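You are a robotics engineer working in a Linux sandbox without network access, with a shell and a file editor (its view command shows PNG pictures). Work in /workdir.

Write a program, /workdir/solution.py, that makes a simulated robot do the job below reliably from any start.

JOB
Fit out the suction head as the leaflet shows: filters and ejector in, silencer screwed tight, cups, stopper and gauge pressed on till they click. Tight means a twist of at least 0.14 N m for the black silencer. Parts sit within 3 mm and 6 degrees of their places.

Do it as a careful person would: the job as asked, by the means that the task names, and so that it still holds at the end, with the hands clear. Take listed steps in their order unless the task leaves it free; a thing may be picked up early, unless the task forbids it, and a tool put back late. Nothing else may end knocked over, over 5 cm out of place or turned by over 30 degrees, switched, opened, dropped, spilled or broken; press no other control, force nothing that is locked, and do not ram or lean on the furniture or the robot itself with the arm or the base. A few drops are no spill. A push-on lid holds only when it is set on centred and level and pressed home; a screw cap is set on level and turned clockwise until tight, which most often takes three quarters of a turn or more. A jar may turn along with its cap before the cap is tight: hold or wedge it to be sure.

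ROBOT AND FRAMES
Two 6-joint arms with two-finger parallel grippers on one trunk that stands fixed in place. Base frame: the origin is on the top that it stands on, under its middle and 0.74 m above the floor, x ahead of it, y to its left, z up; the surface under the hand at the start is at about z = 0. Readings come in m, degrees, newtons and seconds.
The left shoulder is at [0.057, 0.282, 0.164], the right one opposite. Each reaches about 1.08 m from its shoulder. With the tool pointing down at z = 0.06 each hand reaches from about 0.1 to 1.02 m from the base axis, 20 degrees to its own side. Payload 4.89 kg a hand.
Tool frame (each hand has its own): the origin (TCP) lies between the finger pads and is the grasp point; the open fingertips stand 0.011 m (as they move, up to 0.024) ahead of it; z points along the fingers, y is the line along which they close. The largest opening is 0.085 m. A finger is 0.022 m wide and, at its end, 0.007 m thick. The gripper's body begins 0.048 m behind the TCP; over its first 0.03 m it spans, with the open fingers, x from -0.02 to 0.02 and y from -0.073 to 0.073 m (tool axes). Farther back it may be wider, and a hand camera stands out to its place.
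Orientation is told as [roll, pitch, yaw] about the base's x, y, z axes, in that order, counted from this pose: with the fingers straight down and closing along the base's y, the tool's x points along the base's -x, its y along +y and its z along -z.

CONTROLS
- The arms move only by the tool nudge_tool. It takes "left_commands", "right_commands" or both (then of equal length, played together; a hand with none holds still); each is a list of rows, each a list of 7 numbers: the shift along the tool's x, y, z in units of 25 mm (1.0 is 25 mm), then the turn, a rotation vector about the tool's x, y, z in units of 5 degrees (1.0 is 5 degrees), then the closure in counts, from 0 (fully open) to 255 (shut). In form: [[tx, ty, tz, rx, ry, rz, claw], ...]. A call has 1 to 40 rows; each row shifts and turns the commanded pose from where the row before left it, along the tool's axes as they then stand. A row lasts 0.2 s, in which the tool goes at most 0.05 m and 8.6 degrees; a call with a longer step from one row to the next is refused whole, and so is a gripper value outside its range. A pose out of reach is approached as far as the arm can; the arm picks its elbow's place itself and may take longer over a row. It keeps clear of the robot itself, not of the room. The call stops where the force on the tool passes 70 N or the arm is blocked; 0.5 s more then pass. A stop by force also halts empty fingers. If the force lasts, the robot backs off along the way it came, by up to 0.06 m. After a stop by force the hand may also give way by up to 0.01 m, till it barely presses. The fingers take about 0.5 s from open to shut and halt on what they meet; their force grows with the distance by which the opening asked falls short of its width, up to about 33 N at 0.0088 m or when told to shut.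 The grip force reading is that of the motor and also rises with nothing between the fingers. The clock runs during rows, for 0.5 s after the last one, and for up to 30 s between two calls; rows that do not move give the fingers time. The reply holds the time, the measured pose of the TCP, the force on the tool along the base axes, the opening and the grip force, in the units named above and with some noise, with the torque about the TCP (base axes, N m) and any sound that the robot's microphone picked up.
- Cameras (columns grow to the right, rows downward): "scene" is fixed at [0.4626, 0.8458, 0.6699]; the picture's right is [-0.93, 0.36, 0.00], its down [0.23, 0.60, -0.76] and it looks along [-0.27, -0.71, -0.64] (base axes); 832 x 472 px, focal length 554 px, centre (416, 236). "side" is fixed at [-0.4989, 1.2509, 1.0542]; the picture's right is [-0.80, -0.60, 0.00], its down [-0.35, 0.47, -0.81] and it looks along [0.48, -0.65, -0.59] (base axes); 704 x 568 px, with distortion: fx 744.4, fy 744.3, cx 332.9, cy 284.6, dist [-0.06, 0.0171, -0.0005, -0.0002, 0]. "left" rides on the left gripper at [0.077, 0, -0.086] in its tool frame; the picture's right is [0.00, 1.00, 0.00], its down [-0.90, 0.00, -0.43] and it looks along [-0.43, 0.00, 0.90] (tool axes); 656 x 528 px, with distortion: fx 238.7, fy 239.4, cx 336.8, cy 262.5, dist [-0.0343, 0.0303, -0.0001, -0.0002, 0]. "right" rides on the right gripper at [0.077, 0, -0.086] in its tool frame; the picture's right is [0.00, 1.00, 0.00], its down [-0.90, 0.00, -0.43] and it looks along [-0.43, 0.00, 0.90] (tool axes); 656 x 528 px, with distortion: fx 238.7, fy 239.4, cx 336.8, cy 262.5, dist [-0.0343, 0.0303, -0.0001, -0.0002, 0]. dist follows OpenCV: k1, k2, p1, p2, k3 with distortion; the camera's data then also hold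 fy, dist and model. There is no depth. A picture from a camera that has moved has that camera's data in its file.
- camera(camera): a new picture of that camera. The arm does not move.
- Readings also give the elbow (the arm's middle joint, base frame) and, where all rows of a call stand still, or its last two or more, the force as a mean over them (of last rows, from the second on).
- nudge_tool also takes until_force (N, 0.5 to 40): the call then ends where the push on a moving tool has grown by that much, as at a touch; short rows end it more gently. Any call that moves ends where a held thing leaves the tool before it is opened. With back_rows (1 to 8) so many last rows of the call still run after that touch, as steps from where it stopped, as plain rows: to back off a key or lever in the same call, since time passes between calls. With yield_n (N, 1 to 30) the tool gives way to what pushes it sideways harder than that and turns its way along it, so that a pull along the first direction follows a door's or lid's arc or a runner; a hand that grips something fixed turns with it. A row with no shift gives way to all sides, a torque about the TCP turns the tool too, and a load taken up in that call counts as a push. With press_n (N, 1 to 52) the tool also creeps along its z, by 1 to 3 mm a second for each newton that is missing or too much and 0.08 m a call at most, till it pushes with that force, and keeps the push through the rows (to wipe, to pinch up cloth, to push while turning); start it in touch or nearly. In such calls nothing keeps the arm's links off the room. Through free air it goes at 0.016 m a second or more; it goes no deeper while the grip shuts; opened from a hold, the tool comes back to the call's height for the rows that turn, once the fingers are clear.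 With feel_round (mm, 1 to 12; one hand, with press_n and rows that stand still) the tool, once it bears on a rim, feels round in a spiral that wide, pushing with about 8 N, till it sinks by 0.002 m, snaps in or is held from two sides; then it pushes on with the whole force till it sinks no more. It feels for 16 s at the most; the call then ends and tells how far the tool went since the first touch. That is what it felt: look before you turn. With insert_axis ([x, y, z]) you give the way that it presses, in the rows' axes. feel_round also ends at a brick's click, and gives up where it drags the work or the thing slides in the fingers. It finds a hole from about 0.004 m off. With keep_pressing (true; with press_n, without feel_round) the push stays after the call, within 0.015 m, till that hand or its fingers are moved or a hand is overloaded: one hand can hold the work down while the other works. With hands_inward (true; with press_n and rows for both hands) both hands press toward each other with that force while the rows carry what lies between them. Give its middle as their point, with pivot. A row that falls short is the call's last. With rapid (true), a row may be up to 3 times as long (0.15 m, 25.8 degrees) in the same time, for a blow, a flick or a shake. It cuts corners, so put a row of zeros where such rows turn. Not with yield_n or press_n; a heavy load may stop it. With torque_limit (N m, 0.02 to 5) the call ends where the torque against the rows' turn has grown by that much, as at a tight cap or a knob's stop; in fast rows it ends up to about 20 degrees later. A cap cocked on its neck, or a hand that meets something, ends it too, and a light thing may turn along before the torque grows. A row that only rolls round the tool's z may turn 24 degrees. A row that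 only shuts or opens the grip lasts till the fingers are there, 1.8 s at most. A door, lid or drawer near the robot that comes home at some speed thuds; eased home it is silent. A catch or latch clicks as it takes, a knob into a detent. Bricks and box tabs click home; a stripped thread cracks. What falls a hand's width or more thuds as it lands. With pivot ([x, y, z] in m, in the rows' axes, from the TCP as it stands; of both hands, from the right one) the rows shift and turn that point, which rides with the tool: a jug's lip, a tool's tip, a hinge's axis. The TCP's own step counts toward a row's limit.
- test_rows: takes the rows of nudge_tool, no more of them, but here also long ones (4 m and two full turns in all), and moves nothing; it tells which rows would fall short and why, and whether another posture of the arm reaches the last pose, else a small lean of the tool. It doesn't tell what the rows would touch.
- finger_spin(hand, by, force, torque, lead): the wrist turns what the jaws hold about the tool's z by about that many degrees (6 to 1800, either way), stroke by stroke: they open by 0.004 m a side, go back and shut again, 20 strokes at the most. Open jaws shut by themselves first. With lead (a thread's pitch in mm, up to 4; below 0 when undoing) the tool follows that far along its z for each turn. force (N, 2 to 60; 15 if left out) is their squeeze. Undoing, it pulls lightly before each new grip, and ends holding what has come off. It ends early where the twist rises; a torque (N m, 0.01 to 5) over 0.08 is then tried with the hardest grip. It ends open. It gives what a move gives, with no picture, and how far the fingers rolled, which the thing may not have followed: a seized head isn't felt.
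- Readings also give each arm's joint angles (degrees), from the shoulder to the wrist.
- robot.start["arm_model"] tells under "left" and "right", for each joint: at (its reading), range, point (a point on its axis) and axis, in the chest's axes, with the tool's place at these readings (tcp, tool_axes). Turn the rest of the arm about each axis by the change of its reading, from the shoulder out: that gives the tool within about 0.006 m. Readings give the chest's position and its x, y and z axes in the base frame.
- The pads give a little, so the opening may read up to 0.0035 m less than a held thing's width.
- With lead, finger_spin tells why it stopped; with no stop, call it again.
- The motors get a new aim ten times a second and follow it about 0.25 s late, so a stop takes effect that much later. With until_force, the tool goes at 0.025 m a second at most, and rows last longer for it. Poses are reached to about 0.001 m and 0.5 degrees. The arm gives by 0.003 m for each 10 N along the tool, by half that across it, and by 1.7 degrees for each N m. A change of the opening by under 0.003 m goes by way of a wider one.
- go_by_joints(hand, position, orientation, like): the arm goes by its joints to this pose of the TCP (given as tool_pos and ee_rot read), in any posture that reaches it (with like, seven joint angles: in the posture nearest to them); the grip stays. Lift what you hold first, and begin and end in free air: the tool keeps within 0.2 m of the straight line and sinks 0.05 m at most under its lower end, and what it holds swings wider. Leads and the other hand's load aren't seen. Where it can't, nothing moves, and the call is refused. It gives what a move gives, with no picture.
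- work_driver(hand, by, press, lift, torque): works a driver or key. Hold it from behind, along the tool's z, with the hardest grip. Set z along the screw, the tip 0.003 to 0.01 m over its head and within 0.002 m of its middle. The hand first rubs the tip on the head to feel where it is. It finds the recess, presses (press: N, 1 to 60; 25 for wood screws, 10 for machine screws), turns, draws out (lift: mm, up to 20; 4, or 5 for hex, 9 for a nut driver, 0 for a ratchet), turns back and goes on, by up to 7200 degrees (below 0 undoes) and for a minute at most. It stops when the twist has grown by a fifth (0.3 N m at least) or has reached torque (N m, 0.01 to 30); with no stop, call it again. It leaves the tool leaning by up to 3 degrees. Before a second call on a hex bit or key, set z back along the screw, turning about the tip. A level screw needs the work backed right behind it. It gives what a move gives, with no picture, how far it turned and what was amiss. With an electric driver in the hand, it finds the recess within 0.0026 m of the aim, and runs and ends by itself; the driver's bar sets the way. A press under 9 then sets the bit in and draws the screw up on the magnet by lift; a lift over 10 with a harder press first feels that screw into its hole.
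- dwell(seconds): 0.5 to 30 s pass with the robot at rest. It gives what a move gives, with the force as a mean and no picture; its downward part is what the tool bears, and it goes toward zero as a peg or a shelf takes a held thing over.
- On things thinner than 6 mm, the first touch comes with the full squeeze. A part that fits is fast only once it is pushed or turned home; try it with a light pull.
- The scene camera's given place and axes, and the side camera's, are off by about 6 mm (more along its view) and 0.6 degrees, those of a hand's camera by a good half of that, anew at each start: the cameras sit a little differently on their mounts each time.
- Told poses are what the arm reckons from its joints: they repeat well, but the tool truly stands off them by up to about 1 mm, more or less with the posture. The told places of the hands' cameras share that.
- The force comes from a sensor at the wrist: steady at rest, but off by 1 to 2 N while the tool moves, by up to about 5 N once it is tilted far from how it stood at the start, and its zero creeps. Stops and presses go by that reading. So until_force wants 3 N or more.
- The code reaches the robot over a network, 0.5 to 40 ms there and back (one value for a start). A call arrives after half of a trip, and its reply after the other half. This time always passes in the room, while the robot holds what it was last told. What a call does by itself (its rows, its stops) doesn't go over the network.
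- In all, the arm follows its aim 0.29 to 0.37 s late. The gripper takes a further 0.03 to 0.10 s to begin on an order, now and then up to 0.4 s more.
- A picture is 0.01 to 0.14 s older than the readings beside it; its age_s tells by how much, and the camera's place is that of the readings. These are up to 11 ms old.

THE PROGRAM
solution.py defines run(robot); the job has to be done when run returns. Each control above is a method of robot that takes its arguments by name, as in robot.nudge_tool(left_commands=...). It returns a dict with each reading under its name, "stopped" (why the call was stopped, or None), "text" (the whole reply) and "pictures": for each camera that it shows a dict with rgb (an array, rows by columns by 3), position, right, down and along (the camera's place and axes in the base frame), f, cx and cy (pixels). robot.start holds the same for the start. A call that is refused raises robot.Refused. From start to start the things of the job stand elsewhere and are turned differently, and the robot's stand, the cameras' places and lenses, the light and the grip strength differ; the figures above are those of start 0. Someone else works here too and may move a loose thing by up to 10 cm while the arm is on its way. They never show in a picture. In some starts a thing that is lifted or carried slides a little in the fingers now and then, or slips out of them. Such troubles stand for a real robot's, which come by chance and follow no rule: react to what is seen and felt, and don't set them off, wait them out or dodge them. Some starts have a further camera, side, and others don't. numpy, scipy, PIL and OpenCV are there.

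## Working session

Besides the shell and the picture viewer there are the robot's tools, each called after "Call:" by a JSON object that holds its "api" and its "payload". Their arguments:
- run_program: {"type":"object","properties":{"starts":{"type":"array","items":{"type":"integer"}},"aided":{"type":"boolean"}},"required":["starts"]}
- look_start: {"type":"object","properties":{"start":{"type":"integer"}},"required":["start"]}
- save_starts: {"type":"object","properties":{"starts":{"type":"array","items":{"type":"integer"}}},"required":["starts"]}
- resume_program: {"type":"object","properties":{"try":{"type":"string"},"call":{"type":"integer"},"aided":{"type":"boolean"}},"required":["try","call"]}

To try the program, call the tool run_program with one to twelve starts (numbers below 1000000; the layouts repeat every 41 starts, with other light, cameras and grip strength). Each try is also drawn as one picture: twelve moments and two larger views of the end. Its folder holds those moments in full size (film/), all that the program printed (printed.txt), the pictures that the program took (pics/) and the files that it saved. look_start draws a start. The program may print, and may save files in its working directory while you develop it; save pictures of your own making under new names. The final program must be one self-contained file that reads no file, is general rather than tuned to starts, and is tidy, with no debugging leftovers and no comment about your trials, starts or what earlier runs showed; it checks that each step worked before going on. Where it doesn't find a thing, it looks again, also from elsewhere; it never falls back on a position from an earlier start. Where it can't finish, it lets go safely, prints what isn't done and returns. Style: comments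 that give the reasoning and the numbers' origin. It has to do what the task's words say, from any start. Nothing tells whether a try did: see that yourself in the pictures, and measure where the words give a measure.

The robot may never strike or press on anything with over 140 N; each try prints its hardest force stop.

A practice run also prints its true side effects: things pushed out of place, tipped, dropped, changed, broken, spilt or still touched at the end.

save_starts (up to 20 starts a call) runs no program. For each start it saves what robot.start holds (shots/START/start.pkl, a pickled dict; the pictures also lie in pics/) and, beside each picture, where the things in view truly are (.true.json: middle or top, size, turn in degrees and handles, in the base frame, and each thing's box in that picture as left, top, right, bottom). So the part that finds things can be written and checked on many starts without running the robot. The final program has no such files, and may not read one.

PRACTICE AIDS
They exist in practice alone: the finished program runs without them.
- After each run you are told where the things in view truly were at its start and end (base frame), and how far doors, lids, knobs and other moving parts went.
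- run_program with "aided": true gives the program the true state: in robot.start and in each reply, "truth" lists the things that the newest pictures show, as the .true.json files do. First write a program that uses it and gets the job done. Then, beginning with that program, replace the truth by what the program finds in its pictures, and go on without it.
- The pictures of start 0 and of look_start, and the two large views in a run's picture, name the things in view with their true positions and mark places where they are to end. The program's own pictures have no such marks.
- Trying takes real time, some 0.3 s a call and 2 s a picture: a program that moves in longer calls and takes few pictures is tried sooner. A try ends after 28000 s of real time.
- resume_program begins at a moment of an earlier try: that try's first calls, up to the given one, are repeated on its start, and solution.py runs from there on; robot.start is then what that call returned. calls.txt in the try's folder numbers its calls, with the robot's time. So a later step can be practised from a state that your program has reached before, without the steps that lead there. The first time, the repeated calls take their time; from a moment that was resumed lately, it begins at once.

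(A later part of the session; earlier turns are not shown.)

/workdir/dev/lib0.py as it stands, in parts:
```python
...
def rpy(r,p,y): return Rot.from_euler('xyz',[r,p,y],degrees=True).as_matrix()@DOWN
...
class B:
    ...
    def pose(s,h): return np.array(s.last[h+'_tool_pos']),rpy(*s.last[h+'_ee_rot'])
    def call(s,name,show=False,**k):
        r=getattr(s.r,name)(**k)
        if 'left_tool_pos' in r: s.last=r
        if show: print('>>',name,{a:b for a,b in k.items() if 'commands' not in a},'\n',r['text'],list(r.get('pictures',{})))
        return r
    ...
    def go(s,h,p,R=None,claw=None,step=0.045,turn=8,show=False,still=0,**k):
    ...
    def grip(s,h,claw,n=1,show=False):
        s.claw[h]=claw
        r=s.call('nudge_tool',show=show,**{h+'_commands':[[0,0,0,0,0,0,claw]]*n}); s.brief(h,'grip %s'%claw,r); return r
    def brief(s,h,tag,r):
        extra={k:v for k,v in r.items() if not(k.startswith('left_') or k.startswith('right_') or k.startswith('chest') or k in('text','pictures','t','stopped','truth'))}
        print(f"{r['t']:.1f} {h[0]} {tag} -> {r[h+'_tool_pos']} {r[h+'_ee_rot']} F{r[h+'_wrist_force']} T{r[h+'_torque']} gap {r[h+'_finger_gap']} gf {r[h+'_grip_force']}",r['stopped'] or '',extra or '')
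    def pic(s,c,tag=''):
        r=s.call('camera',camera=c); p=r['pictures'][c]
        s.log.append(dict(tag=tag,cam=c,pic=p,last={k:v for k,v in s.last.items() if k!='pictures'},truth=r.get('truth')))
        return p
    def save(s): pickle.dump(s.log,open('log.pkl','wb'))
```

View /tmp/m.png

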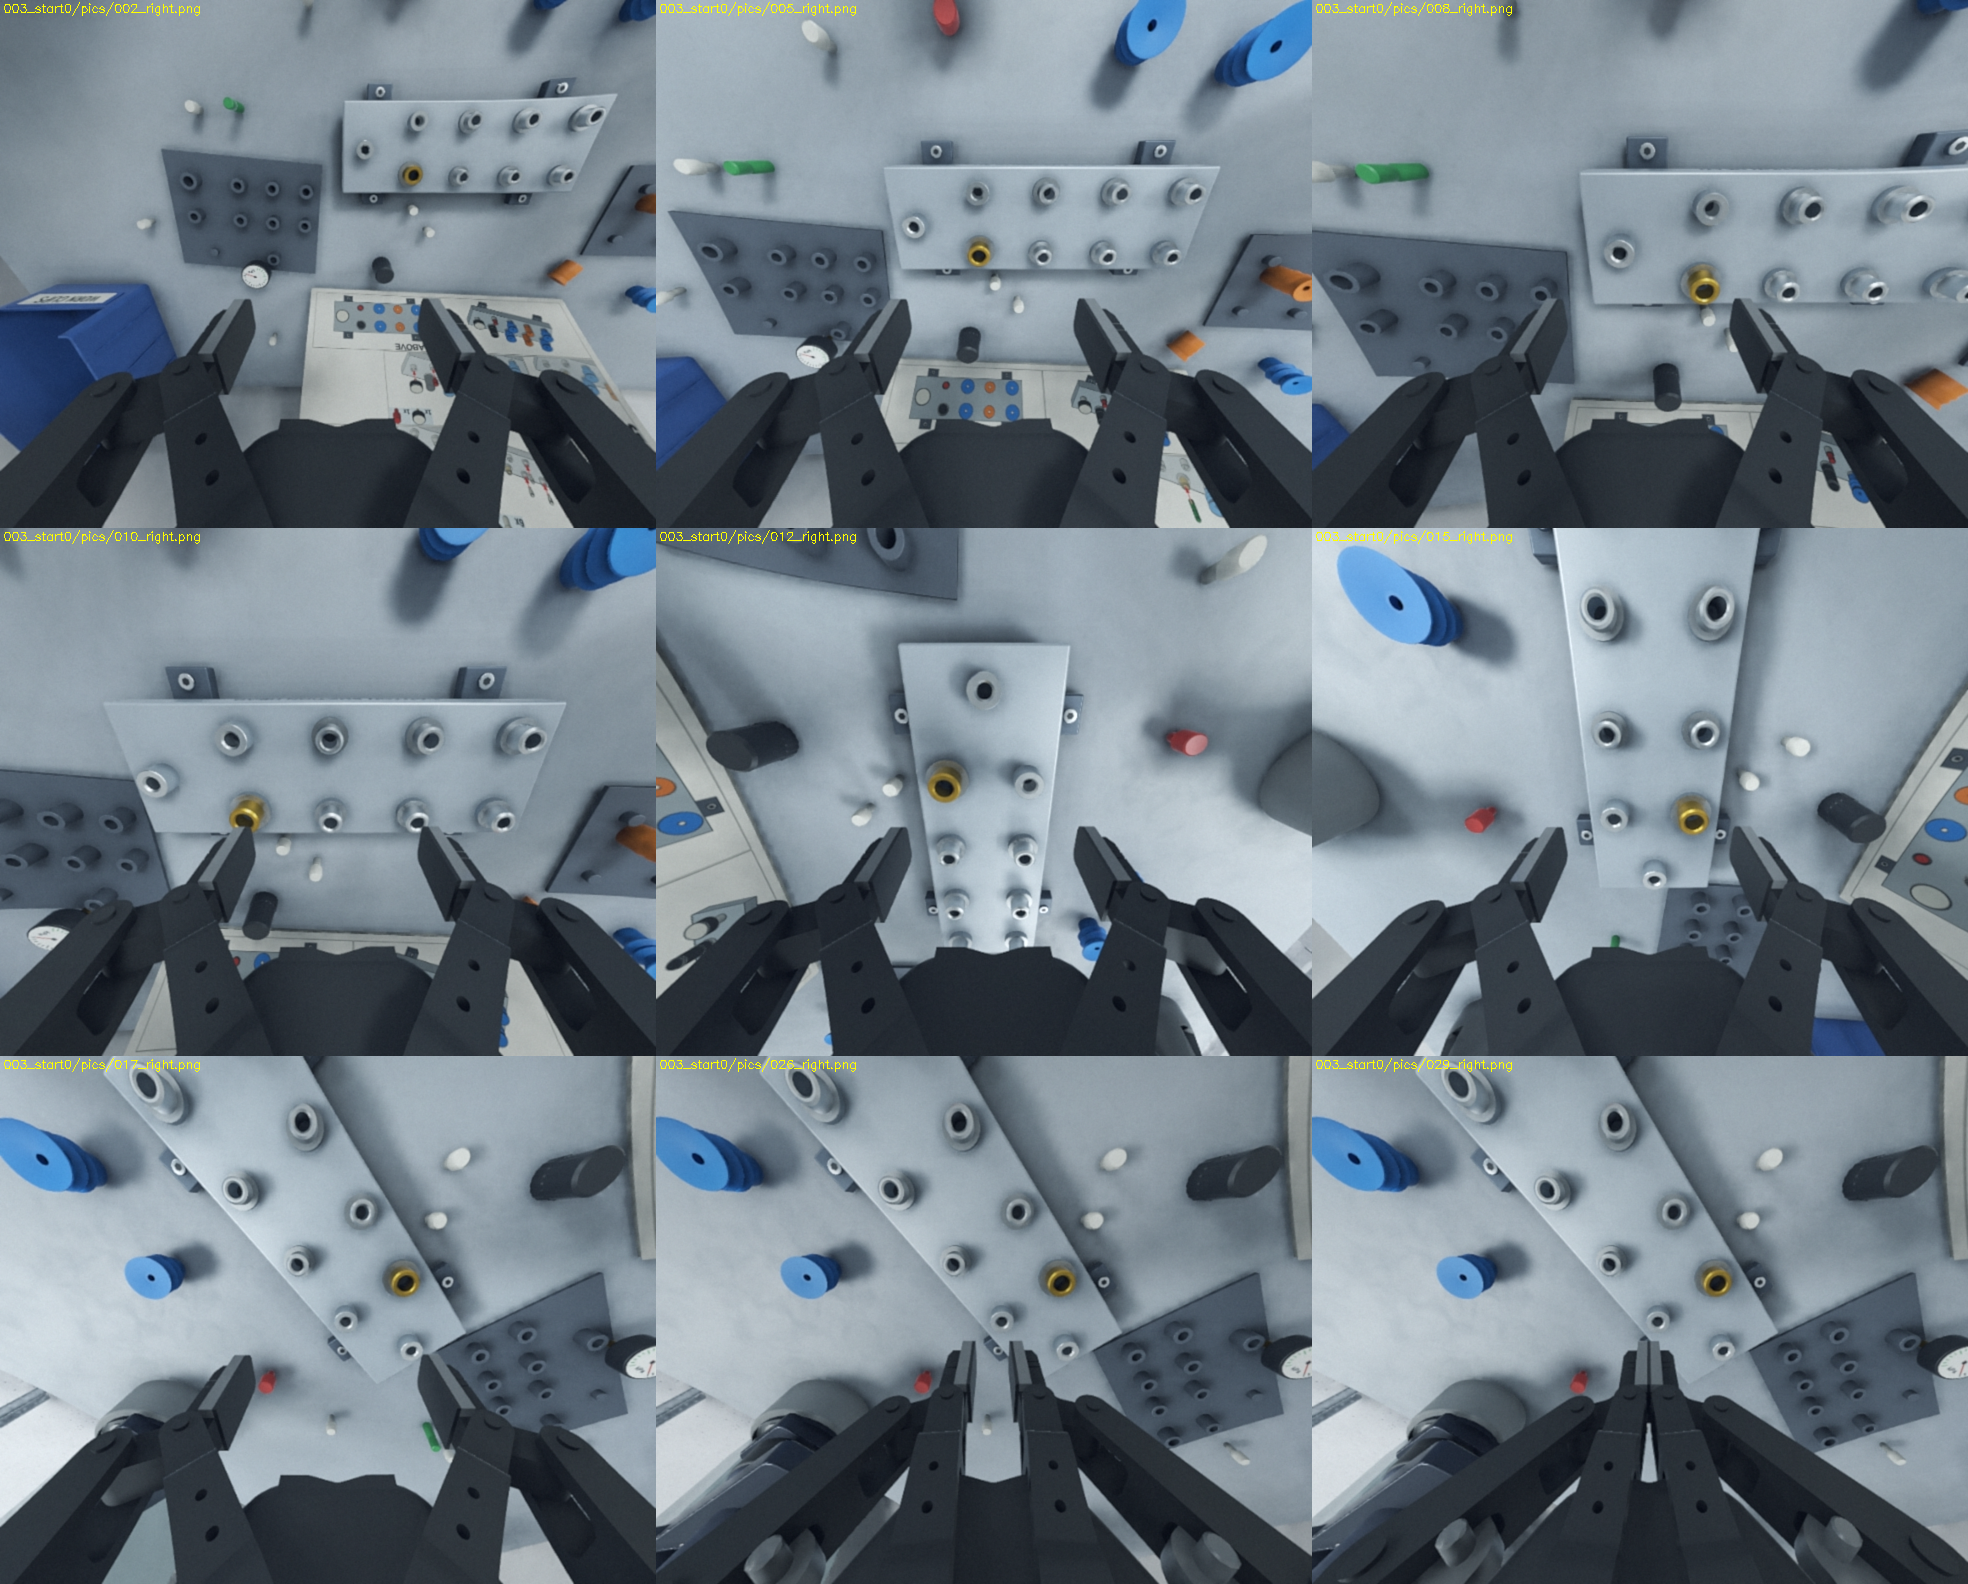

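```bash
cd /workdir; cat >> dev/lib0.py <<'E'
CAMP=np.array([0.077,0,-0.086]); CAMR=np.array([[0,1,0],[-0.903,0,-0.43],[-0.43,0,0.903]]).T
def cam_pose(target,az,el,dist):
    "tool pose whose camera looks at target from azimuth az (direction of view), el below level, camera under the tool"
    az,el=np.radians([az,el]); al=np.array([np.cos(az)*np.cos(el),np.sin(az)*np.cos(el),-np.sin(el)])
    right=np.array([-np.sin(az),np.cos(az),0]); down=np.cross(al,right)
    R=np.c_[right,down,al]@CAMR.T; u,_,v=np.linalg.svd(R); R=u@v
    return np.array(target)-al*dist-R@CAMP,R
E
cat > dev/e2.py <<'E'
def run(robot):
    b=B(robot)
    b.go('left',[0.45,0.45,0.30],rpy(0,0,0))
    def view(h,t,az,el,d,tag):
        p,R=cam_pose(t,az,el,d)
        p0,R0=b.pose(h)
        b.go(h,[p0[0],p0[1],0.2]); b.go(h,[p[0],p[1],0.2],R); b.go(h,p,R,step=0.02,still=2); b.pic(h,tag)
    view('right',[0.377,-0.366,0.012],20,35,0.06,'filter')
    view('right',[0.239,-0.215,0.018],-10,35,0.06,'ejector')
    view('right',[0.449,-0.216,0.023],-20,35,0.07,'gauge')
    view('right',[0.255,-0.01,0.035],0,35,0.06,'port')
    view('right',[0.255,0.05,0.035],0,60,0.05,'port')
    view('right',[0.305,-0.01,0.035],0,60,0.05,'port')
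    view('right',[0.28,-0.07,0.035],30,35,0.06,'port')
    view('right',[0.139,-0.032,0.013],60,40,0.06,'stopper')
    view('right',[0.15,0.109,0.017],70,35,0.07,'large')
    b.go('right',[0.3,0,0.25]); b.go('right',[0.4,-0.4,0.25],rpy(0,0,0))
    view('left',[0.457,0.255,0.012],-30,65,0.06,'smalllying')
    view('left',[0.29,0.47,0.016],30,65,0.06,'largelying')
    view('left',[0.354,0.317,0.023],10,35,0.07,'small')
    view('left',[0.449,-0.03,0.019],-80,35,0.07,'silencer')
    b.save()
E
cat dev/lib0.py dev/e2.py > solution.py
```

```text
(no output)
```

Call:
{"api": "run_program", "payload": {"starts": [0]}}

```text
start 0: the program ran to its end; ended at 84 s after 55 calls; force stops 4, the hardest at 70 N; side effects: head leaflet is still touched; picture: runs/004_start0/film.png
truly, at the start (base frame, m): white filter middle [0.377, -0.366, 0.012], turned 44.0 degrees; white filter middle [0.241, -0.263, 0.012], turned 6.0 degrees; white filter middle [0.589, -0.212, 0.012], turned 54.0 degrees; white filter middle [0.359, 0.003, 0.012], turned -89.0 degrees; white filter middle [0.39, 0.03, 0.012], turned -41.0 degrees; white filter middle [0.151, -0.127, 0.012], turned 39.0 degrees; green ejector cartridge middle [0.239, -0.215, 0.018], turned 24.0 degrees; large suction cup middle [0.15, 0.109, 0.017], turned -3.0 degrees; small suction cup middle [0.354, 0.317, 0.023], turned 43.0 degrees; large suction cup middle [0.29, 0.47, 0.016], turned 61.0 degrees; large suction cup middle [0.166, 0.194, 0.017], turned -17.0 degrees; small suction cup middle [0.457, 0.255, 0.012], turned -124.0 degrees; large suction cup middle [0.499, 0.387, 0.017], turned -168.0 degrees; black silencer middle [0.449, -0.03, 0.019], turned 85.0 degrees; red stopper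 middle [0.139, -0.032, 0.013], turned 143.0 degrees; vacuum gauge middle [0.449, -0.216, 0.023], turned -67.0 degrees
truly, at the end (base frame, m): white filter middle [0.377, -0.366, 0.012], turned 44.0 degrees; white filter middle [0.241, -0.263, 0.012], turned 6.0 degrees; white filter middle [0.359, 0.003, 0.012], turned -89.0 degrees; white filter middle [0.39, 0.03, 0.012], turned -41.0 degrees; white filter middle [0.151, -0.127, 0.012], turned 39.0 degrees; green ejector cartridge middle [0.239, -0.215, 0.018], turned 24.0 degrees; large suction cup middle [0.15, 0.109, 0.017], turned -3.0 degrees; small suction cup middle [0.354, 0.32, 0.023], turned 44.0 degrees; large suction cup middle [0.29, 0.47, 0.016], turned 61.0 degrees; large suction cup middle [0.166, 0.194, 0.017], turned -17.0 degrees; small suction cup middle [0.457, 0.255, 0.012], turned -124.0 degrees; large suction cup middle [0.499, 0.387, 0.017], turned -168.0 degrees; black silencer middle [0.449, -0.03, 0.019], turned 85.0 degrees; red stopper middle [0.139, -0.032, 0.013], turned 143.0 degrees; vacuum gauge middle [0.449, -0.216, 0.023], turned -67.0 degrees; filter board middle [0.372, -0.227, 0.011], turned -95.0 degrees
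 the hardest at 70 N'}
67.6 l go [0.3341 0.4955 0.2   ] -> [0.3341, 0.4949, 0.2004] [-0.3, 0.5, 30.1] F[-0.1, -0.1, -0.2] T[0.01, -0.03, 0.0] gap 0.0853 gf 0.1  {"left joints allow a turn about the tool's z of": [160.0, -180.0], 'stops so far': '3, the hardest at 70 N'}
70.6 l go [ 0.3341  0.4955 -0.0162] -> [0.3364, 0.4952, 0.0129] [-2.6, 1.0, 29.5] F[-0.5, 0.9, 5.2] T[-0.07, -0.03, 0.03] gap 0.0864 gf 2.0 stopped in row 12 (left hand): the force on the tool passed its limit at 70 N (the readings are from after the stop); the commanded pose is now the measured one {"left joints allow a turn about the tool's z of": [160.0, -190.0], 'stops so far': '4, the hardest at 70 N', 'stopped in row 12 (left hand)': 'the force on the tool passed its limit at 70 N (the readings are from after the stop); the commanded pose is now the measured one'}
72.2 l go [0.3364 0.4952 0.2   ] -> [0.3359, 0.4923, 0.199] [-2.1, 0.6, 29.5] F[-0.2, 0.3, -0.6] T[-0.05, -0.04, -0.02] gap 0.0853 gf 0.1  {"left joints allow a turn about the tool's z of": [160.0, -190.0], 'stops so far': '4, the hardest at 70 N'}
74.0 l go [0.4053 0.326  0.2   ] -> [0.4052, 0.3265, 0.201] [-0.2, -29.3, 10.2] F[-0.1, -0.4, -0.1] T[0.03, -0.06, 0.01] gap 0.0853 gf 0.1  {"left joints allow a turn about the tool's z of": [180.0, -170.0], 'stops so far': '4, the hardest at 70 N'}
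76.1 l go [0.4053 0.326  0.0263] -> [0.4056, 0.3263, 0.079] [-0.3, -29.5, 10.2] F[0.3, -0.4, -0.4] T[0.05, -0.04, 0.02] gap 0.0853 gf 0.0  {'left hand out of reach, approached as far as the arm can': "row 7 (row 7: the arm would meet the robot's body; short by 0.013 m and 0.0 degrees)", "left joints allow a turn about the tool's z of": [180.0, -170.0], 'stops so far': '4, the hardest at 70 N'}
77.5 l go [0.4056 0.3263 0.2   ] -> [0.4047, 0.3258, 0.2002] [-0.3, -29.4, 10.2] F[0.5, -0.3, -1.1] T[0.05, -0.05, 0.0] gap 0.0853 gf 0.1  {"left joints allow a turn about the tool's z of": [180.0, -170.0], 'stops so far': '4, the hardest at 70 N'}
80.6 l go [ 0.458  -0.0813  0.2   ] -> [0.4578, -0.0819, 0.198] [0.2, -29.5, -80.1] F[0.2, 0.6, -0.4] T[-0.1, -0.04, -0.02] gap 0.0853 gf 0.1  {"left joints allow a turn about the tool's z of": [130.0, -220.0], 'stops so far': '4, the hardest at 70 N'}
83.5 l go [ 0.458  -0.0813  0.0223] -> [0.4575, -0.0807, 0.0226] [0.5, -29.4, -80.2] F[-0.1, 0.1, 0.9] T[0.03, -0.04, -0.01] gap 0.0856 gf 0.3  {"left joints allow a turn about the tool's z of": [130.0, -220.0], 'stops so far': '4, the hardest at 70 N'}
```

```bash
cd /workdir; python3 - <<'E'
import pickle,cv2,numpy as np
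L=pickle.load(open('runs/004_start0/log.pkl','rb'))
ims=[]
for l in L:
    i=l['pic']['rgb'][150:370,230:450,::-1]; i=cv2.resize(i,None,fx=2,fy=2,interpolation=cv2.INTER_CUBIC); cv2.putText(i,l['tag'],(3,14),0,.5,(0,255,255)); ims.append(i)
ims+=[ims[0]*0]*(16-len(ims))
cv2.imwrite('/tmp/m.png',np.vstack([np.hstack(ims[k:k+4]) for k in (0,4,8,12)]))
E
grep -E 'stopped|reach' runs/004_start0/printed.txt | cut -c1-260
```

```text
6.9 r go [ 0.4336 -0.3454  0.0096] -> [0.4333, -0.3455, 0.0545] [-0.4, -29.2, 20.5] F[0.3, -1.0, -0.4] T[0.15, 0.01, 0.07] gap 0.0853 gf 0.1  {'right hand out of reach, approached as far as the arm can': "row 8 (row 8: the arm would meet the robot's body; shor
12.2 r go [ 0.2983 -0.2255  0.0156] -> [0.2984, -0.2255, 0.0907] [0.2, -29.5, -10.1] F[0.9, -0.6, -0.5] T[0.09, 0.06, 0.04] gap 0.0853 gf 0.0  {'right hand out of reach, approached as far as the arm can': "row 7 (row 7: the arm would meet the robot's body; sho
29.6 r go [ 0.3136  0.05   -0.0013] -> [0.3142, 0.0543, 0.0546] [3.4, -4.7, 0.4] F[-0.4, -2.1, 1.3] T[0.11, 0.08, 0.03] gap 0.0861 gf 0.0 stopped in row 11 (right hand): the force on the tool passed its limit at 70 N (the readings are from after the stop); the
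41.1 r go [ 0.3322 -0.0399  0.0326] -> [0.3295, -0.0344, 0.0526] [3.8, -30.0, 29.0] F[0.5, -2.2, 2.1] T[0.21, 0.13, 0.08] gap 0.0856 gf 1.0 stopped in row 11 (right hand): the force on the tool passed its limit at 70 N (the readings are from after the stop); t
63.7 l go [ 0.5011  0.2295 -0.0202] -> [0.5014, 0.2302, 0.0106] [0.0, 0.3, -29.9] F[-0.4, 0.2, 1.1] T[-0.03, 0.02, 0.02] gap 0.0853 gf 0.1 stopped in row 12 (left hand): the force on the tool passed its limit at 70 N (the readings are from after the stop); the
70.6 l go [ 0.3341  0.4955 -0.0162] -> [0.3364, 0.4952, 0.0129] [-2.6, 1.0, 29.5] F[-0.5, 0.9, 5.2] T[-0.07, -0.03, 0.03] gap 0.0864 gf 2.0 stopped in row 12 (left hand): the force on the tool passed its limit at 70 N (the readings are from after the stop); th
76.1 l go [0.4053 0.326  0.0263] -> [0.4056, 0.3263, 0.079] [-0.3, -29.5, 10.2] F[0.3, -0.4, -0.4] T[0.05, -0.04, 0.02] gap 0.0853 gf 0.0  {'left hand out of reach, approached as far as the arm can': "row 7 (row 7: the arm would meet the robot's body; short by
```

View /tmp/m.png

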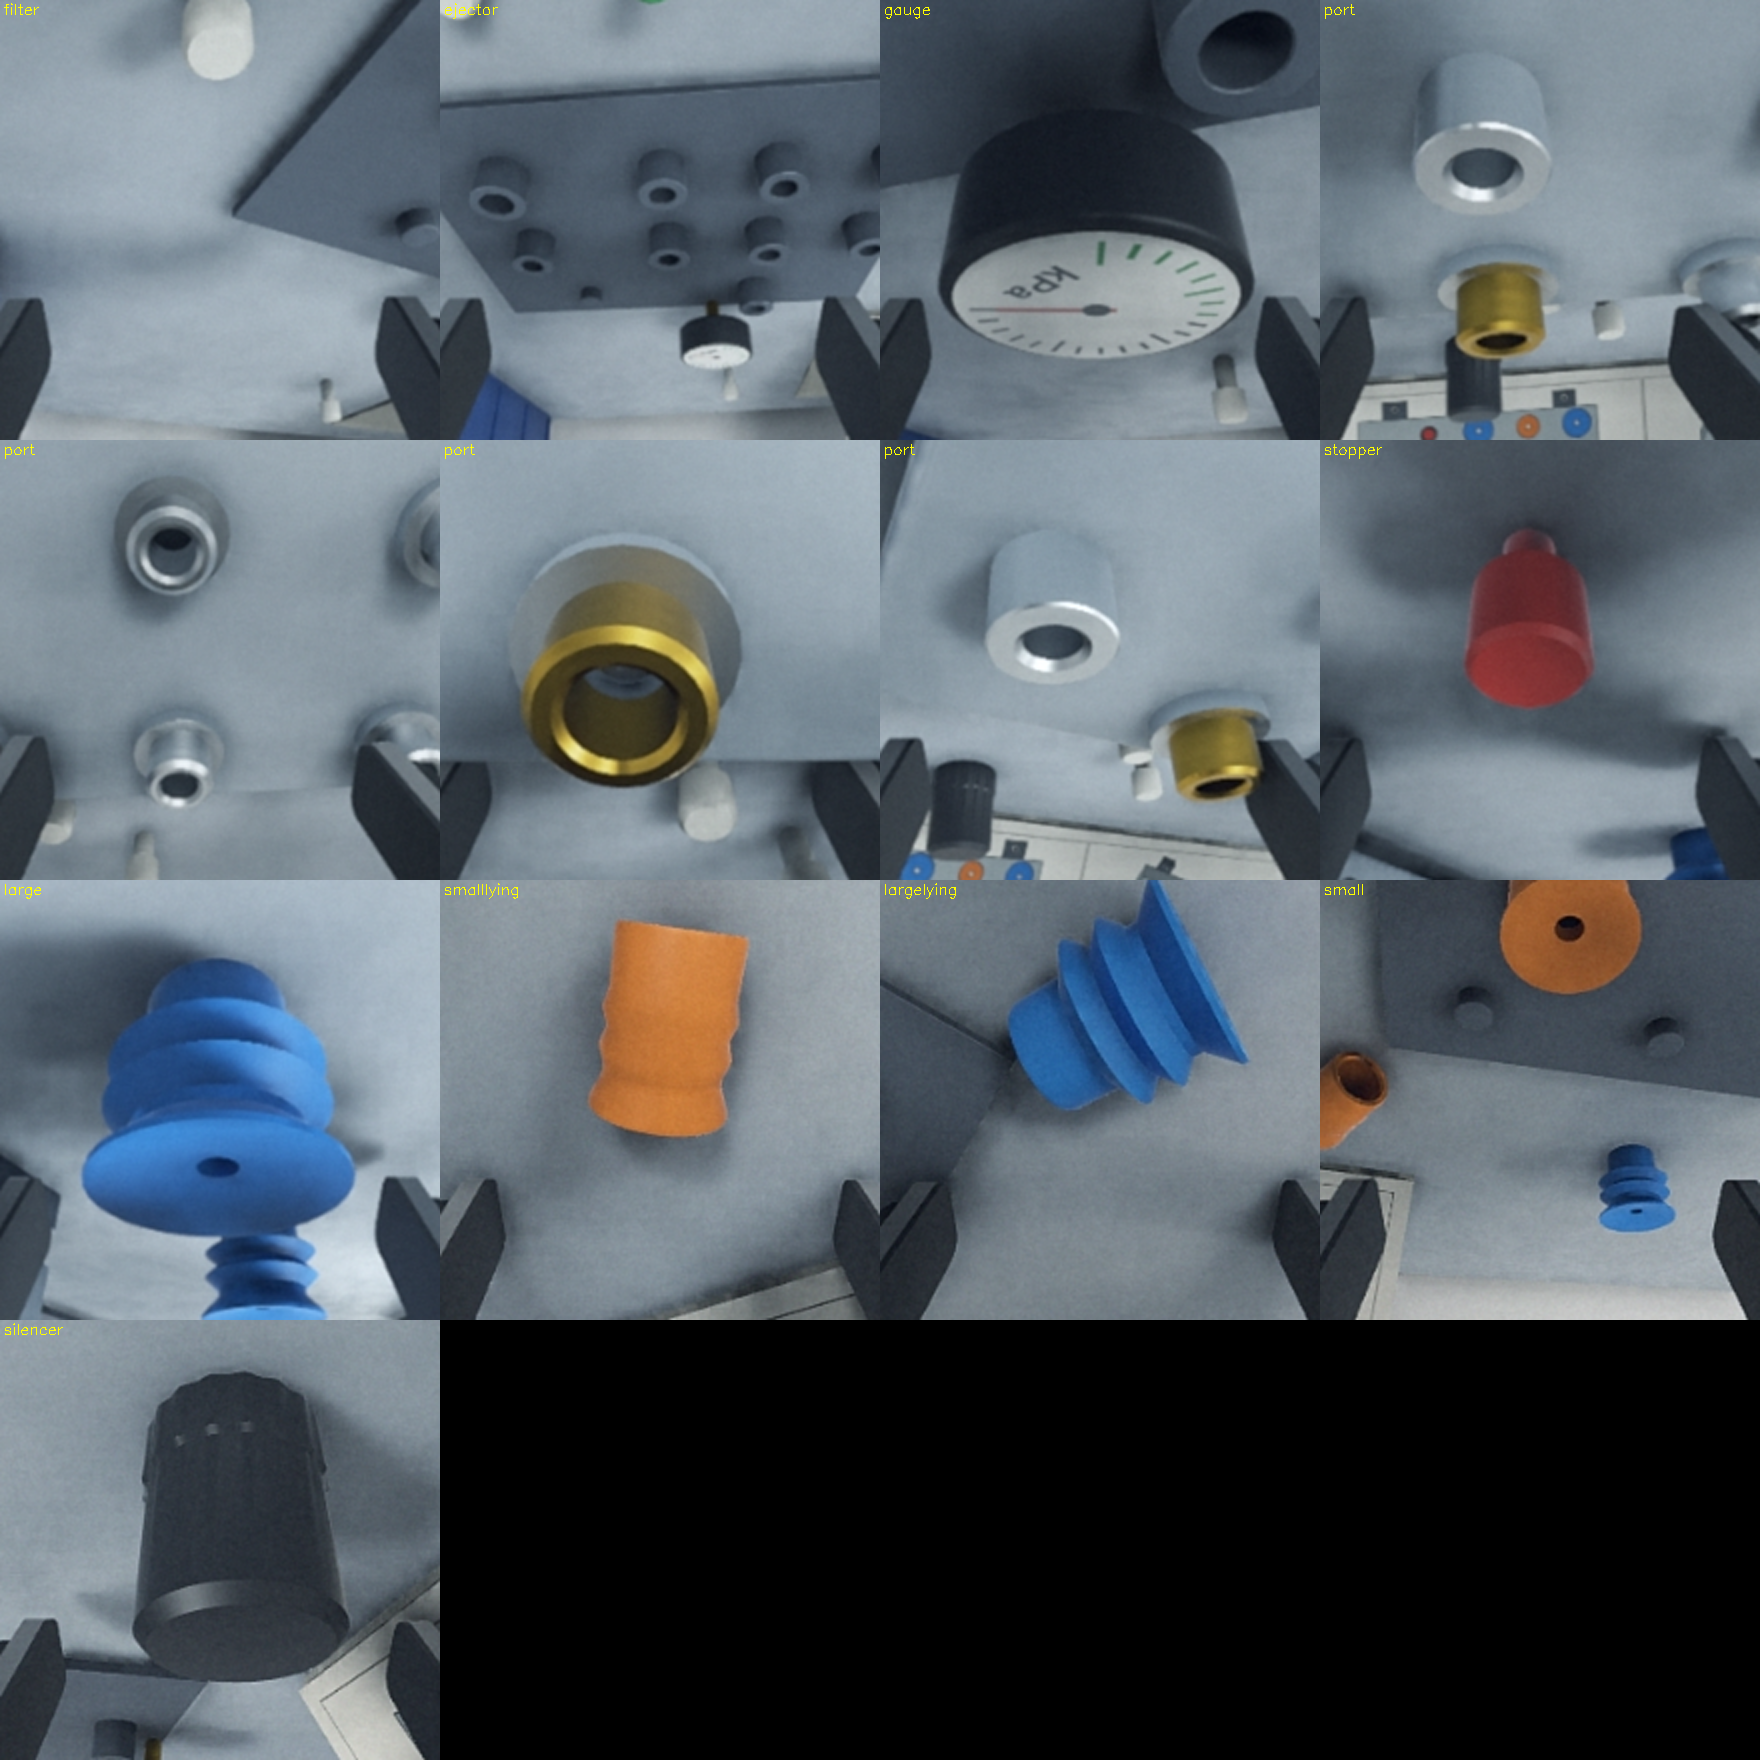

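```bash
cd /workdir; cat > dev/vis0.py <<'E'
import numpy as np,cv2,pickle
from scipy.spatial.transform import Rotation as Rot
from scipy.ndimage import map_coordinates
from scipy.optimize import least_squares
class V:
    def __init__(s,p,corr=None):
        s.p=p; s.rgb=p['rgb']; s.R0=np.c_[p['right'],p['down'],p['along']]; u,_,v=np.linalg.svd(s.R0); s.R0=u@v; s.c0=np.array(p['position'])
        s.K=np.array([[p['f'],0,p['cx']],[0,p.get('fy',p['f']),p['cy']],[0,0,1]]); s.d=np.array(p.get('dist',np.zeros(5)),float)
        s.set(np.zeros(6) if corr is None else corr)
    def set(s,corr): s.c=s.c0+s.R0@corr[:3]; s.R=s.R0@Rot.from_rotvec(corr[3:]).as_matrix()
    def proj(s,P):
        q=(np.asarray(P)-s.c)@s.R; x=q[...,0]/q[...,2]; y=q[...,1]/q[...,2]; r=x*x+y*y; k1,k2,p1,p2,k3=s.d
        k=1+r*(k1+r*(k2+r*k3))
        return np.stack([s.K[0,0]*(x*k+2*p1*x*y+p2*(r+2*x*x))+s.K[0,2], s.K[1,1]*(y*k+p1*(r+2*y*y)+2*p2*x*y)+s.K[1,2]],-1)
    def ray(s,uv):
        n=cv2.undistortPoints(np.asarray(uv,float).reshape(-1,1,2),s.K,s.d).reshape(-1,2)
        return np.c_[n,np.ones(len(n))]@s.R.T
    def onz(s,uv,z):
        d=s.ray(uv); return s.c+d*((z-s.c[2])/d[:,2])[:,None]
    def ortho(s,x0,x1,y0,y1,z,res):
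        X,Y=np.meshgrid(np.arange(x1,x0,-res),np.arange(y1,y0,-res),indexing='ij')
        uv=s.proj(np.stack([X,Y,X*0+z],-1)).astype(np.float32)
        return cv2.remap(s.rgb,uv[...,0],uv[...,1],cv2.INTER_CUBIC)
E
cat > dev/t1.py <<'E'
from vis0 import *
L=pickle.load(open('../runs/003_start0/log.pkl','rb'))
# rough hand-picked bore centres: 0 gauge, 1 stopper, 2 brass, then near/far pairs
obs={0:{0:(913-656,226),1:(978-656,194),2:(979-656,256),3:(1047-656,193),4:(1041-656,256),5:(1119-656,193),6:(1106-656,256),7:(1193-656,193),8:(1171-656,257)},
1:{0:(1618-1312,253),1:(1711-1312,208),2:(1703-1312,291),3:(1809-1312,209),4:(1789-1312,291),5:(1916-1312,208),6:(1870-1312,291)},
2:{0:(152,784-528),1:(231,740-528),2:(244,821-528),3:(329,740-528),4:(330,821-528),5:(430,740-528),7:(532,740-528),8:(503,821-528)},
3:{0:(985-656,690-528),1:(1028-656,785-528),2:(943-656,788-528),3:(1025-656,858-528),4:(948-656,858-528),5:(1020-656,912-528),6:(954-656,912-528)},
4:{0:(1654-1312,879-528),1:(1613-1312,819-528),2:(1693-1312,818-528),3:(1606-1312,734-528),4:(1704-1312,734-528),5:(1596-1312,608-528),6:(1716-1312,608-528)},
5:{0:(411,1350-1056),1:(345,1321-1056),2:(404,1282-1056),3:(297,1264-1056),4:(362,1212-1056),5:(235,1190-1056),6:(302,1122-1056),7:(146,1084-1056)}}
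vs={i:V(L[i]['pic']) for i in obs}
P0=np.array([vs[0].onz(obs[0][k],0.045)[0] for k in range(9)])
def f(x):
    r=[]
    for i in obs:
        vs[i].set(x[:6])
        for k,uv in obs[i].items(): r+=list(vs[i].proj(x[6:].reshape(9,3)[k])-uv)
    return np.r_[r,x[:3]/0.003*0.5,x[3:6]/0.006*0.5]
s=least_squares(f,np.r_[np.zeros(6),P0.ravel()],x_scale=1e-3)
print(s.x[:3]*1000,np.degrees(s.x[3:6]),np.std(s.fun)); print(np.round(s.x[6:].reshape(9,3)*1000,1))
np.save('/tmp/corr0.npy',s.x[:6])
E
cd dev; python3 t1.py
```

```text
[-0.07178589  1.43023784  0.63831786] [0.20295831 0.30892537 0.36632569] 0.6532625840863249
[[284.7 -69.2  45.5]
 [257.  -12.6  45.7]
 [311.5 -12.5  48.3]
 [256.9  45.3  47.3]
 [313.   45.3  48.1]
 [257.1 104.4  48.6]
 [313.8 104.5  46.9]
 [257.1 164.4  48.1]
 [313.6 164.9  47.5]]
```

```bash
cd /workdir/dev; cat > t2.py <<'E'
from vis0 import *
corr=np.load('/tmp/corr0.npy')
L=pickle.load(open('../runs/004_start0/log.pkl','rb'))
L3=pickle.load(open('../runs/003_start0/log.pkl','rb'))
ims=[]
for l,c in [(L[3],(257,-12.6,46)),(L[4],(257,45.3,48.5)),(L[5],(312,-12.5,49)),(L[6],(284.7,-69.2,46)),(L3[2],(257,45.3,48.5)),(L3[2],(257,104.4,48.5)),(L3[3],(284.7,-69.2,46)),(L3[3],(312,-12.5,49))]:
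    v=V(l['pic'],corr); c=np.array(c)/1000
    o=v.ortho(c[0]-.02,c[0]+.02,c[1]-.02,c[1]+.02,c[2],0.0001)[:400,:400,::-1].copy()
    for k in range(0,400,50): o[k,::4]=(0,0,255); o[::4,k]=(0,0,255)
    ims.append(o)
cv2.imwrite('/tmp/m.png',np.vstack([np.hstack(ims[:4]),np.hstack(ims[4:])]))
E
python3 t2.py
```

```text
(no output)
```

View /tmp/m.png

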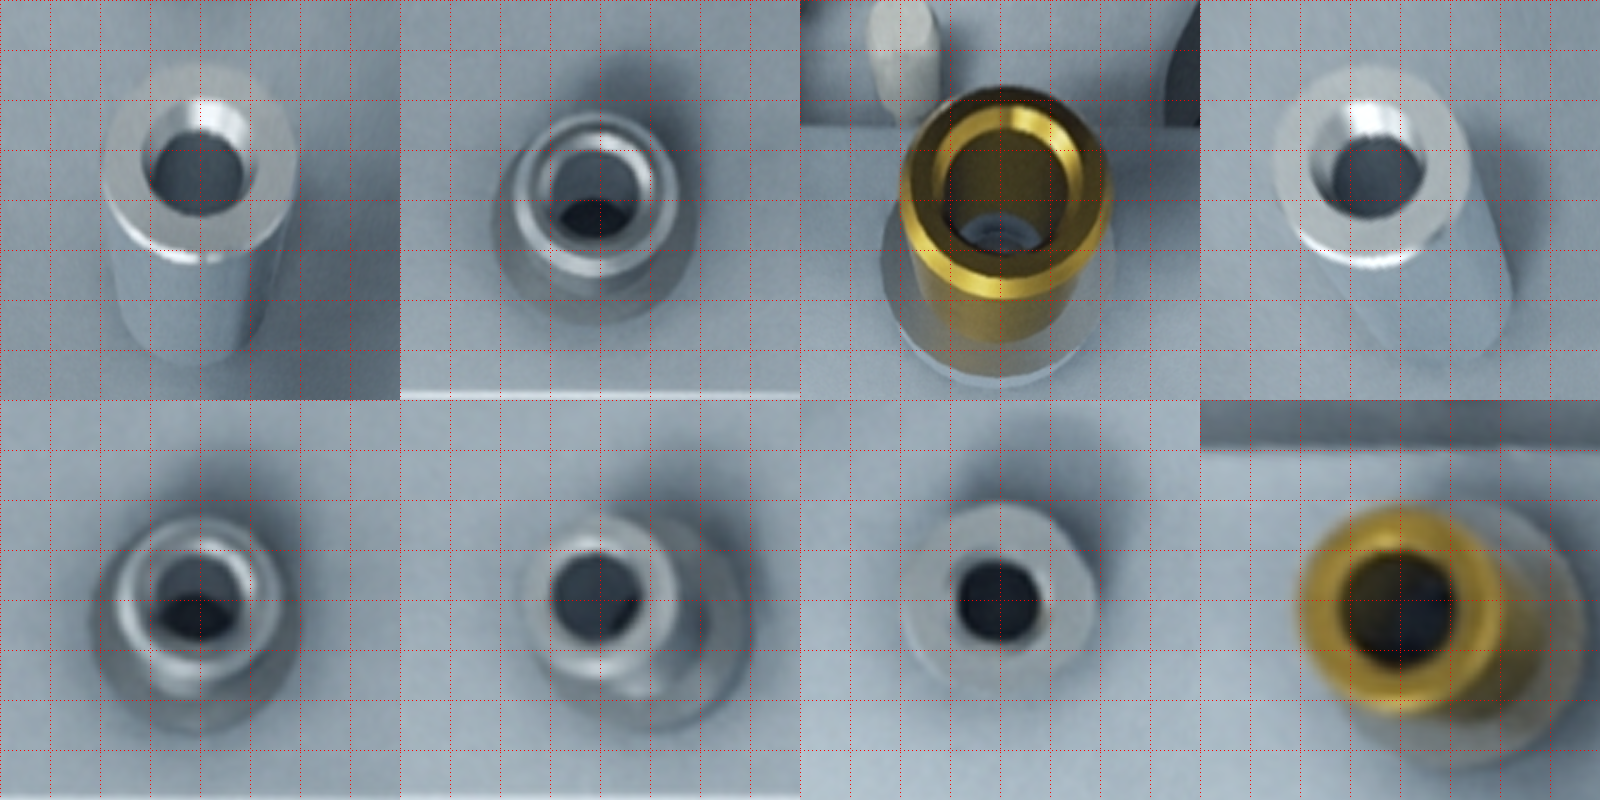

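```bash
cd /workdir; python3 - <<'E'
s=open('dev/lib0.py').read()
s=s.replace("""k in('text','pictures','t','stopped','truth'))}""","""k in('text','pictures','t','stopped','truth','stops so far') or k==r['stopped'])}""")
s=s.replace("""r['stopped'] or '',extra or '')""","""r.get(h+'_mean force',''),r['stopped'] or '',{k:v for k,v in extra.items() if 'allow a turn' not in k and not k.startswith('stopped')} or '')""")
open('dev/lib0.py','w').write(s)
E
cat > dev/e3.py <<'E'
def run(robot):
    b=B(robot); h='right'
    b.go('left',[0.45,0.45,0.30],rpy(0,0,0))
    def raw(d,rv=(0,0,0),still=0):
        r=b.call('nudge_tool',right_commands=[[*(np.array(d)/25.),*(np.array(rv)/5.),b.claw[h]]]+[[0,0,0,0,0,0,b.claw[h]]]*still); b.brief(h,f'raw {d} {rv}',r)
    b.go(h,[0.377,-0.366,0.08],rpy(0,0,0),claw=150)
    raw([0,0,0]); raw([0,0,0],still=3)
    for d in ([.3,0,0],[.3,0,0],[.3,0,0],[-.3,0,0],[-.3,0,0],[-.3,0,0],[0,.5,0],[0,-.5,0],[40,0,0],[-40,0,0],[0,40,0],[0,-40,0],[0,0,20],[0,0,-20]): raw(d)
    for rv in ([.3,0,0],[.3,0,0],[-.3,0,0],[-.3,0,0],[0,.3,0],[0,-.3,0]): raw([0,0,0],rv)
    def fine(p,R,**k):
        b.go(h,p,R,**k); b.go(h,p,R)
    def pick(xy,ztip,pre,claw,ext):
        b.go(h,[*b.pose(h)[0][:2],0.13])
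        b.go(h,[*xy,0.13],rpy(0,0,0),claw=pre); fine([*xy,ztip+ext+0.015],rpy(0,0,0)); b.pic(h,'pre')
        b.go(h,[*xy,ztip+ext],rpy(0,0,0),step=0.01,until_force=5); b.grip(h,claw); b.pic(h,'grip'); b.go(h,[*xy,0.13],rpy(0,0,0)); b.pic(h,'held')
    def probe(xy,z0,z1,dz):
        b.go(h,[*xy,0.13],rpy(0,0,0)); fine([*xy,z0],rpy(0,0,0)); b.pic(h,'over')
        for z in np.arange(z0,z1,-dz):
            r=b.call('nudge_tool',right_commands=[[0,0,dz/0.025,0,0,0,b.claw[h]]]+[[0,0,0,0,0,0,b.claw[h]]]*2); b.brief(h,'down',r)
            if r['stopped'] or r['right_wrist_force'][2]>12: break
        b.pic(h,'in')
    pick([0.377,-0.366],0.017,170,255,0.024)
    probe([0.257,0.0453],0.092,0.068,0.002)
    b.grip(h,180); b.go(h,[0.257,0.0453,0.12]); b.pic(h,'done')
    pick([0.239,-0.215],0.026,170,255,0.024)
    probe([0.312,-0.0125],0.104,0.068,0.003)
    b.grip(h,180); b.go(h,[0.312,-0.0125,0.12]); b.pic(h,'done')
    pick([0.15,0.109],0.015,80,255,0.022)
    probe([0.257,0.0453],0.100,0.068,0.002)
    r=b.call('nudge_tool',right_commands=[[0,0,0,0,0,0,255]]*10,press_n=30,show=True)
    b.pic(h,'pressed')
    b.grip(h,80); b.go(h,[0.257,0.0453,0.14]); b.pic(h,'done')
    b.save()
E
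cat dev/lib0.py dev/e3.py > solution.py
```

```text
(no output)
```

Call:
{"api": "run_program", "payload": {"starts": [0], "aided": true}}

```text
start 0: the program ran to its end; ended at 104 s after 111 calls; force stops 0; side effects: none; picture: runs/005_start0/film.png
truly, at the start (base frame, m): white filter middle [0.377, -0.366, 0.012], turned 44.0 degrees; white filter middle [0.241, -0.263, 0.012], turned 6.0 degrees; white filter middle [0.589, -0.212, 0.012], turned 54.0 degrees; white filter middle [0.359, 0.003, 0.012], turned -89.0 degrees; white filter middle [0.39, 0.03, 0.012], turned -41.0 degrees; white filter middle [0.151, -0.127, 0.012], turned 39.0 degrees; green ejector cartridge middle [0.239, -0.215, 0.018], turned 24.0 degrees; large suction cup middle [0.15, 0.109, 0.017], turned -3.0 degrees; small suction cup middle [0.354, 0.317, 0.023], turned 43.0 degrees; large suction cup middle [0.29, 0.47, 0.016], turned 61.0 degrees; large suction cup middle [0.166, 0.194, 0.017], turned -17.0 degrees; small suction cup middle [0.457, 0.255, 0.012], turned -124.0 degrees; large suction cup middle [0.499, 0.387, 0.017], turned -168.0 degrees; black silencer middle [0.449, -0.03, 0.019], turned 85.0 degrees; red stopper middle [0.139, -0.032, 0.013], turned 143.0 degrees; vacuum gauge middle [0.449, -0.216, 0.023], turned -67.0 degrees
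truly, at the end (base frame, m): white filter middle [0.257, 0.046, 0.051], turned 54.0 degrees; white filter middle [0.241, -0.263, 0.012], turned 6.0 degrees; white filter middle [0.359, 0.003, 0.012], turned -89.0 degrees; white filter middle [0.39, 0.03, 0.012], turned -41.0 degrees; white filter middle [0.151, -0.127, 0.012], turned 39.0 degrees; green ejector cartridge middle [0.311, -0.012, 0.054], turned 24.0 degrees; large suction cup middle [0.257, 0.046, 0.058], turned -3.0 degrees; small suction cup middle [0.354, 0.317, 0.023], turned 43.0 degrees; large suction cup middle [0.29, 0.47, 0.016], turned 61.0 degrees; large suction cup middle [0.166, 0.194, 0.017], turned -17.0 degrees; small suction cup middle [0.457, 0.255, 0.012], turned -124.0 degrees; large suction cup middle [0.499, 0.387, 0.017], turned -168.0 degrees; black silencer middle [0.449, -0.03, 0.019], turned 85.0 degrees; red stopper middle [0.139, -0.032, 0.013], turned 143.0 degrees; vacuum gauge middle [0.449, -0.216, 0.023], turned -67.0 degrees; cup board middle [0.372, 0.366, 0.007], turned -91.0 degrees
45, 0.0901] [0.0, -0.1, 0.0] F[0.7, 0.0, 0.1] T[-0.01, 0.12, 0.0] gap 0.0345 gf 32.8 [0.34, 0.0, 0.34]  
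88.8 r down -> [0.2575, 0.0451, 0.0884] [0.1, -0.1, 0.0] F[0.2, 0.0, 1.1] T[0.11, 0.09, 0.01] gap 0.0345 gf 32.5 [0.25, -0.11, 0.96]  
90.0 r down -> [0.2574, 0.0457, 0.0859] [0.1, -0.1, 0.0] F[-0.1, 1.2, 1.0] T[0.0, 0.1, 0.0] gap 0.0345 gf 32.8 [-0.34, 0.27, 2.75]  
91.2 r down -> [0.2573, 0.0458, 0.0837] [0.0, -0.1, 0.0] F[0.7, 0.0, -0.1] T[0.04, 0.13, 0.0] gap 0.0345 gf 32.7 [0.26, 0.23, 0.27]  
92.5 r down -> [0.2577, 0.0457, 0.0813] [0.0, -0.1, 0.0] F[0.4, -0.2, 0.6] T[0.03, 0.08, 0.0] gap 0.0345 gf 32.8 [0.5, -0.28, 0.33]  
93.7 r down -> [0.2574, 0.046, 0.0806] [0.0, -0.1, 0.0] F[0.1, 0.0, 0.9] T[0.02, 0.09, 0.01] gap 0.0345 gf 32.8 [0.2, -0.13, 0.47]  
94.9 r down -> [0.2573, 0.0459, 0.0789] [0.0, -0.1, 0.0] F[0.5, -0.2, 3.1] T[0.07, 0.1, 0.0] gap 0.0345 gf 32.7 [0.48, -0.4, 2.76]  
96.1 r down -> [0.2568, 0.0459, 0.078] [0.1, -0.1, 0.0] F[-1.6, -0.8, 6.6] T[0.04, 0.1, -0.01] gap 0.0345 gf 32.6 [-1.22, -0.74, 6.38]  {'heard': 'snap'}
97.3 r down -> [0.2568, 0.0459, 0.078] [0.1, -0.2, 0.0] F[-0.9, -2.4, 11.0] T[0.0, 0.15, 0.0] gap 0.0345 gf 33.1 [-0.99, -2.33, 11.14]  
98.5 r down -> [0.2568, 0.0459, 0.078] [0.1, -0.2, 0.0] F[-1.6, -3.8, 16.7] T[-0.02, 0.19, 0.01] gap 0.0345 gf 32.8 [-1.78, -3.67, 16.41]  
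>> nudge_tool {'press_n': 30} 
 t: 101.2
left_tool_pos: [0.4495, 0.4499, 0.3002]
left_ee_rot: [0.0, 0.0, 0.0]
left_wrist_force: [-0.3, -0.1, -0.3]
left_mean force: [-0.19, -0.05, -0.35]
left_torque: [0.0, -0.04, 0.01]
left_finger_gap: 0.0853
left_grip_force: 0.0
left_joint angles: [-24.5, -16.9, 0.0, 111.1, 94.1, 90.0, -24.5]
left_elbow: [-0.0501, 0.3617, 0.5711]
right_tool_pos: [0.2569, 0.0459, 0.0776]
right_ee_rot: [0.2, -0.4, 0.1]
right_wrist_force: [-5.2, -8.2, 31.1]
right_mean force: [-4.31, -7.25, 28.95]
right_torque: [-0.02, 0.11, 0.04]
right_finger_gap: 0.0345
right_grip_force: 33.5
right_joint angles: [51.8, 12.6, 0.0, 118.8, 131.8, 90.2, 51.7]
right_elbow: [0.1122, -0.3431, 0.579]
right joints allow a turn about the tool's z of: [120.0, -220.0]
chest position: [0.0002, -0.0, 0.1638]
chest axes: [[1.0, 0.0, 0.0003], [0.0, 1.0, 0.0001], [-0.0003, -0.0001, 1.0]] []
103.1 r grip 80 -> [0.2569, 0.0459, 0.0775] [0.2, -0.4, 0.1] F[0.4, -0.8, 0.3] T[0.11, 0.05, 0.0] gap 0.0589 gf 0.0 [0.39, -0.76, 0.35]  
104.1 r go [0.257  0.0453 0.14  ] -> [0.2577, 0.0454, 0.1288] [0.1, 0.1, 0.1] F[0.2, -0.5, -0.1] T[0.07, 0.04, -0.02] gap 0.0589 gf 0.1
```

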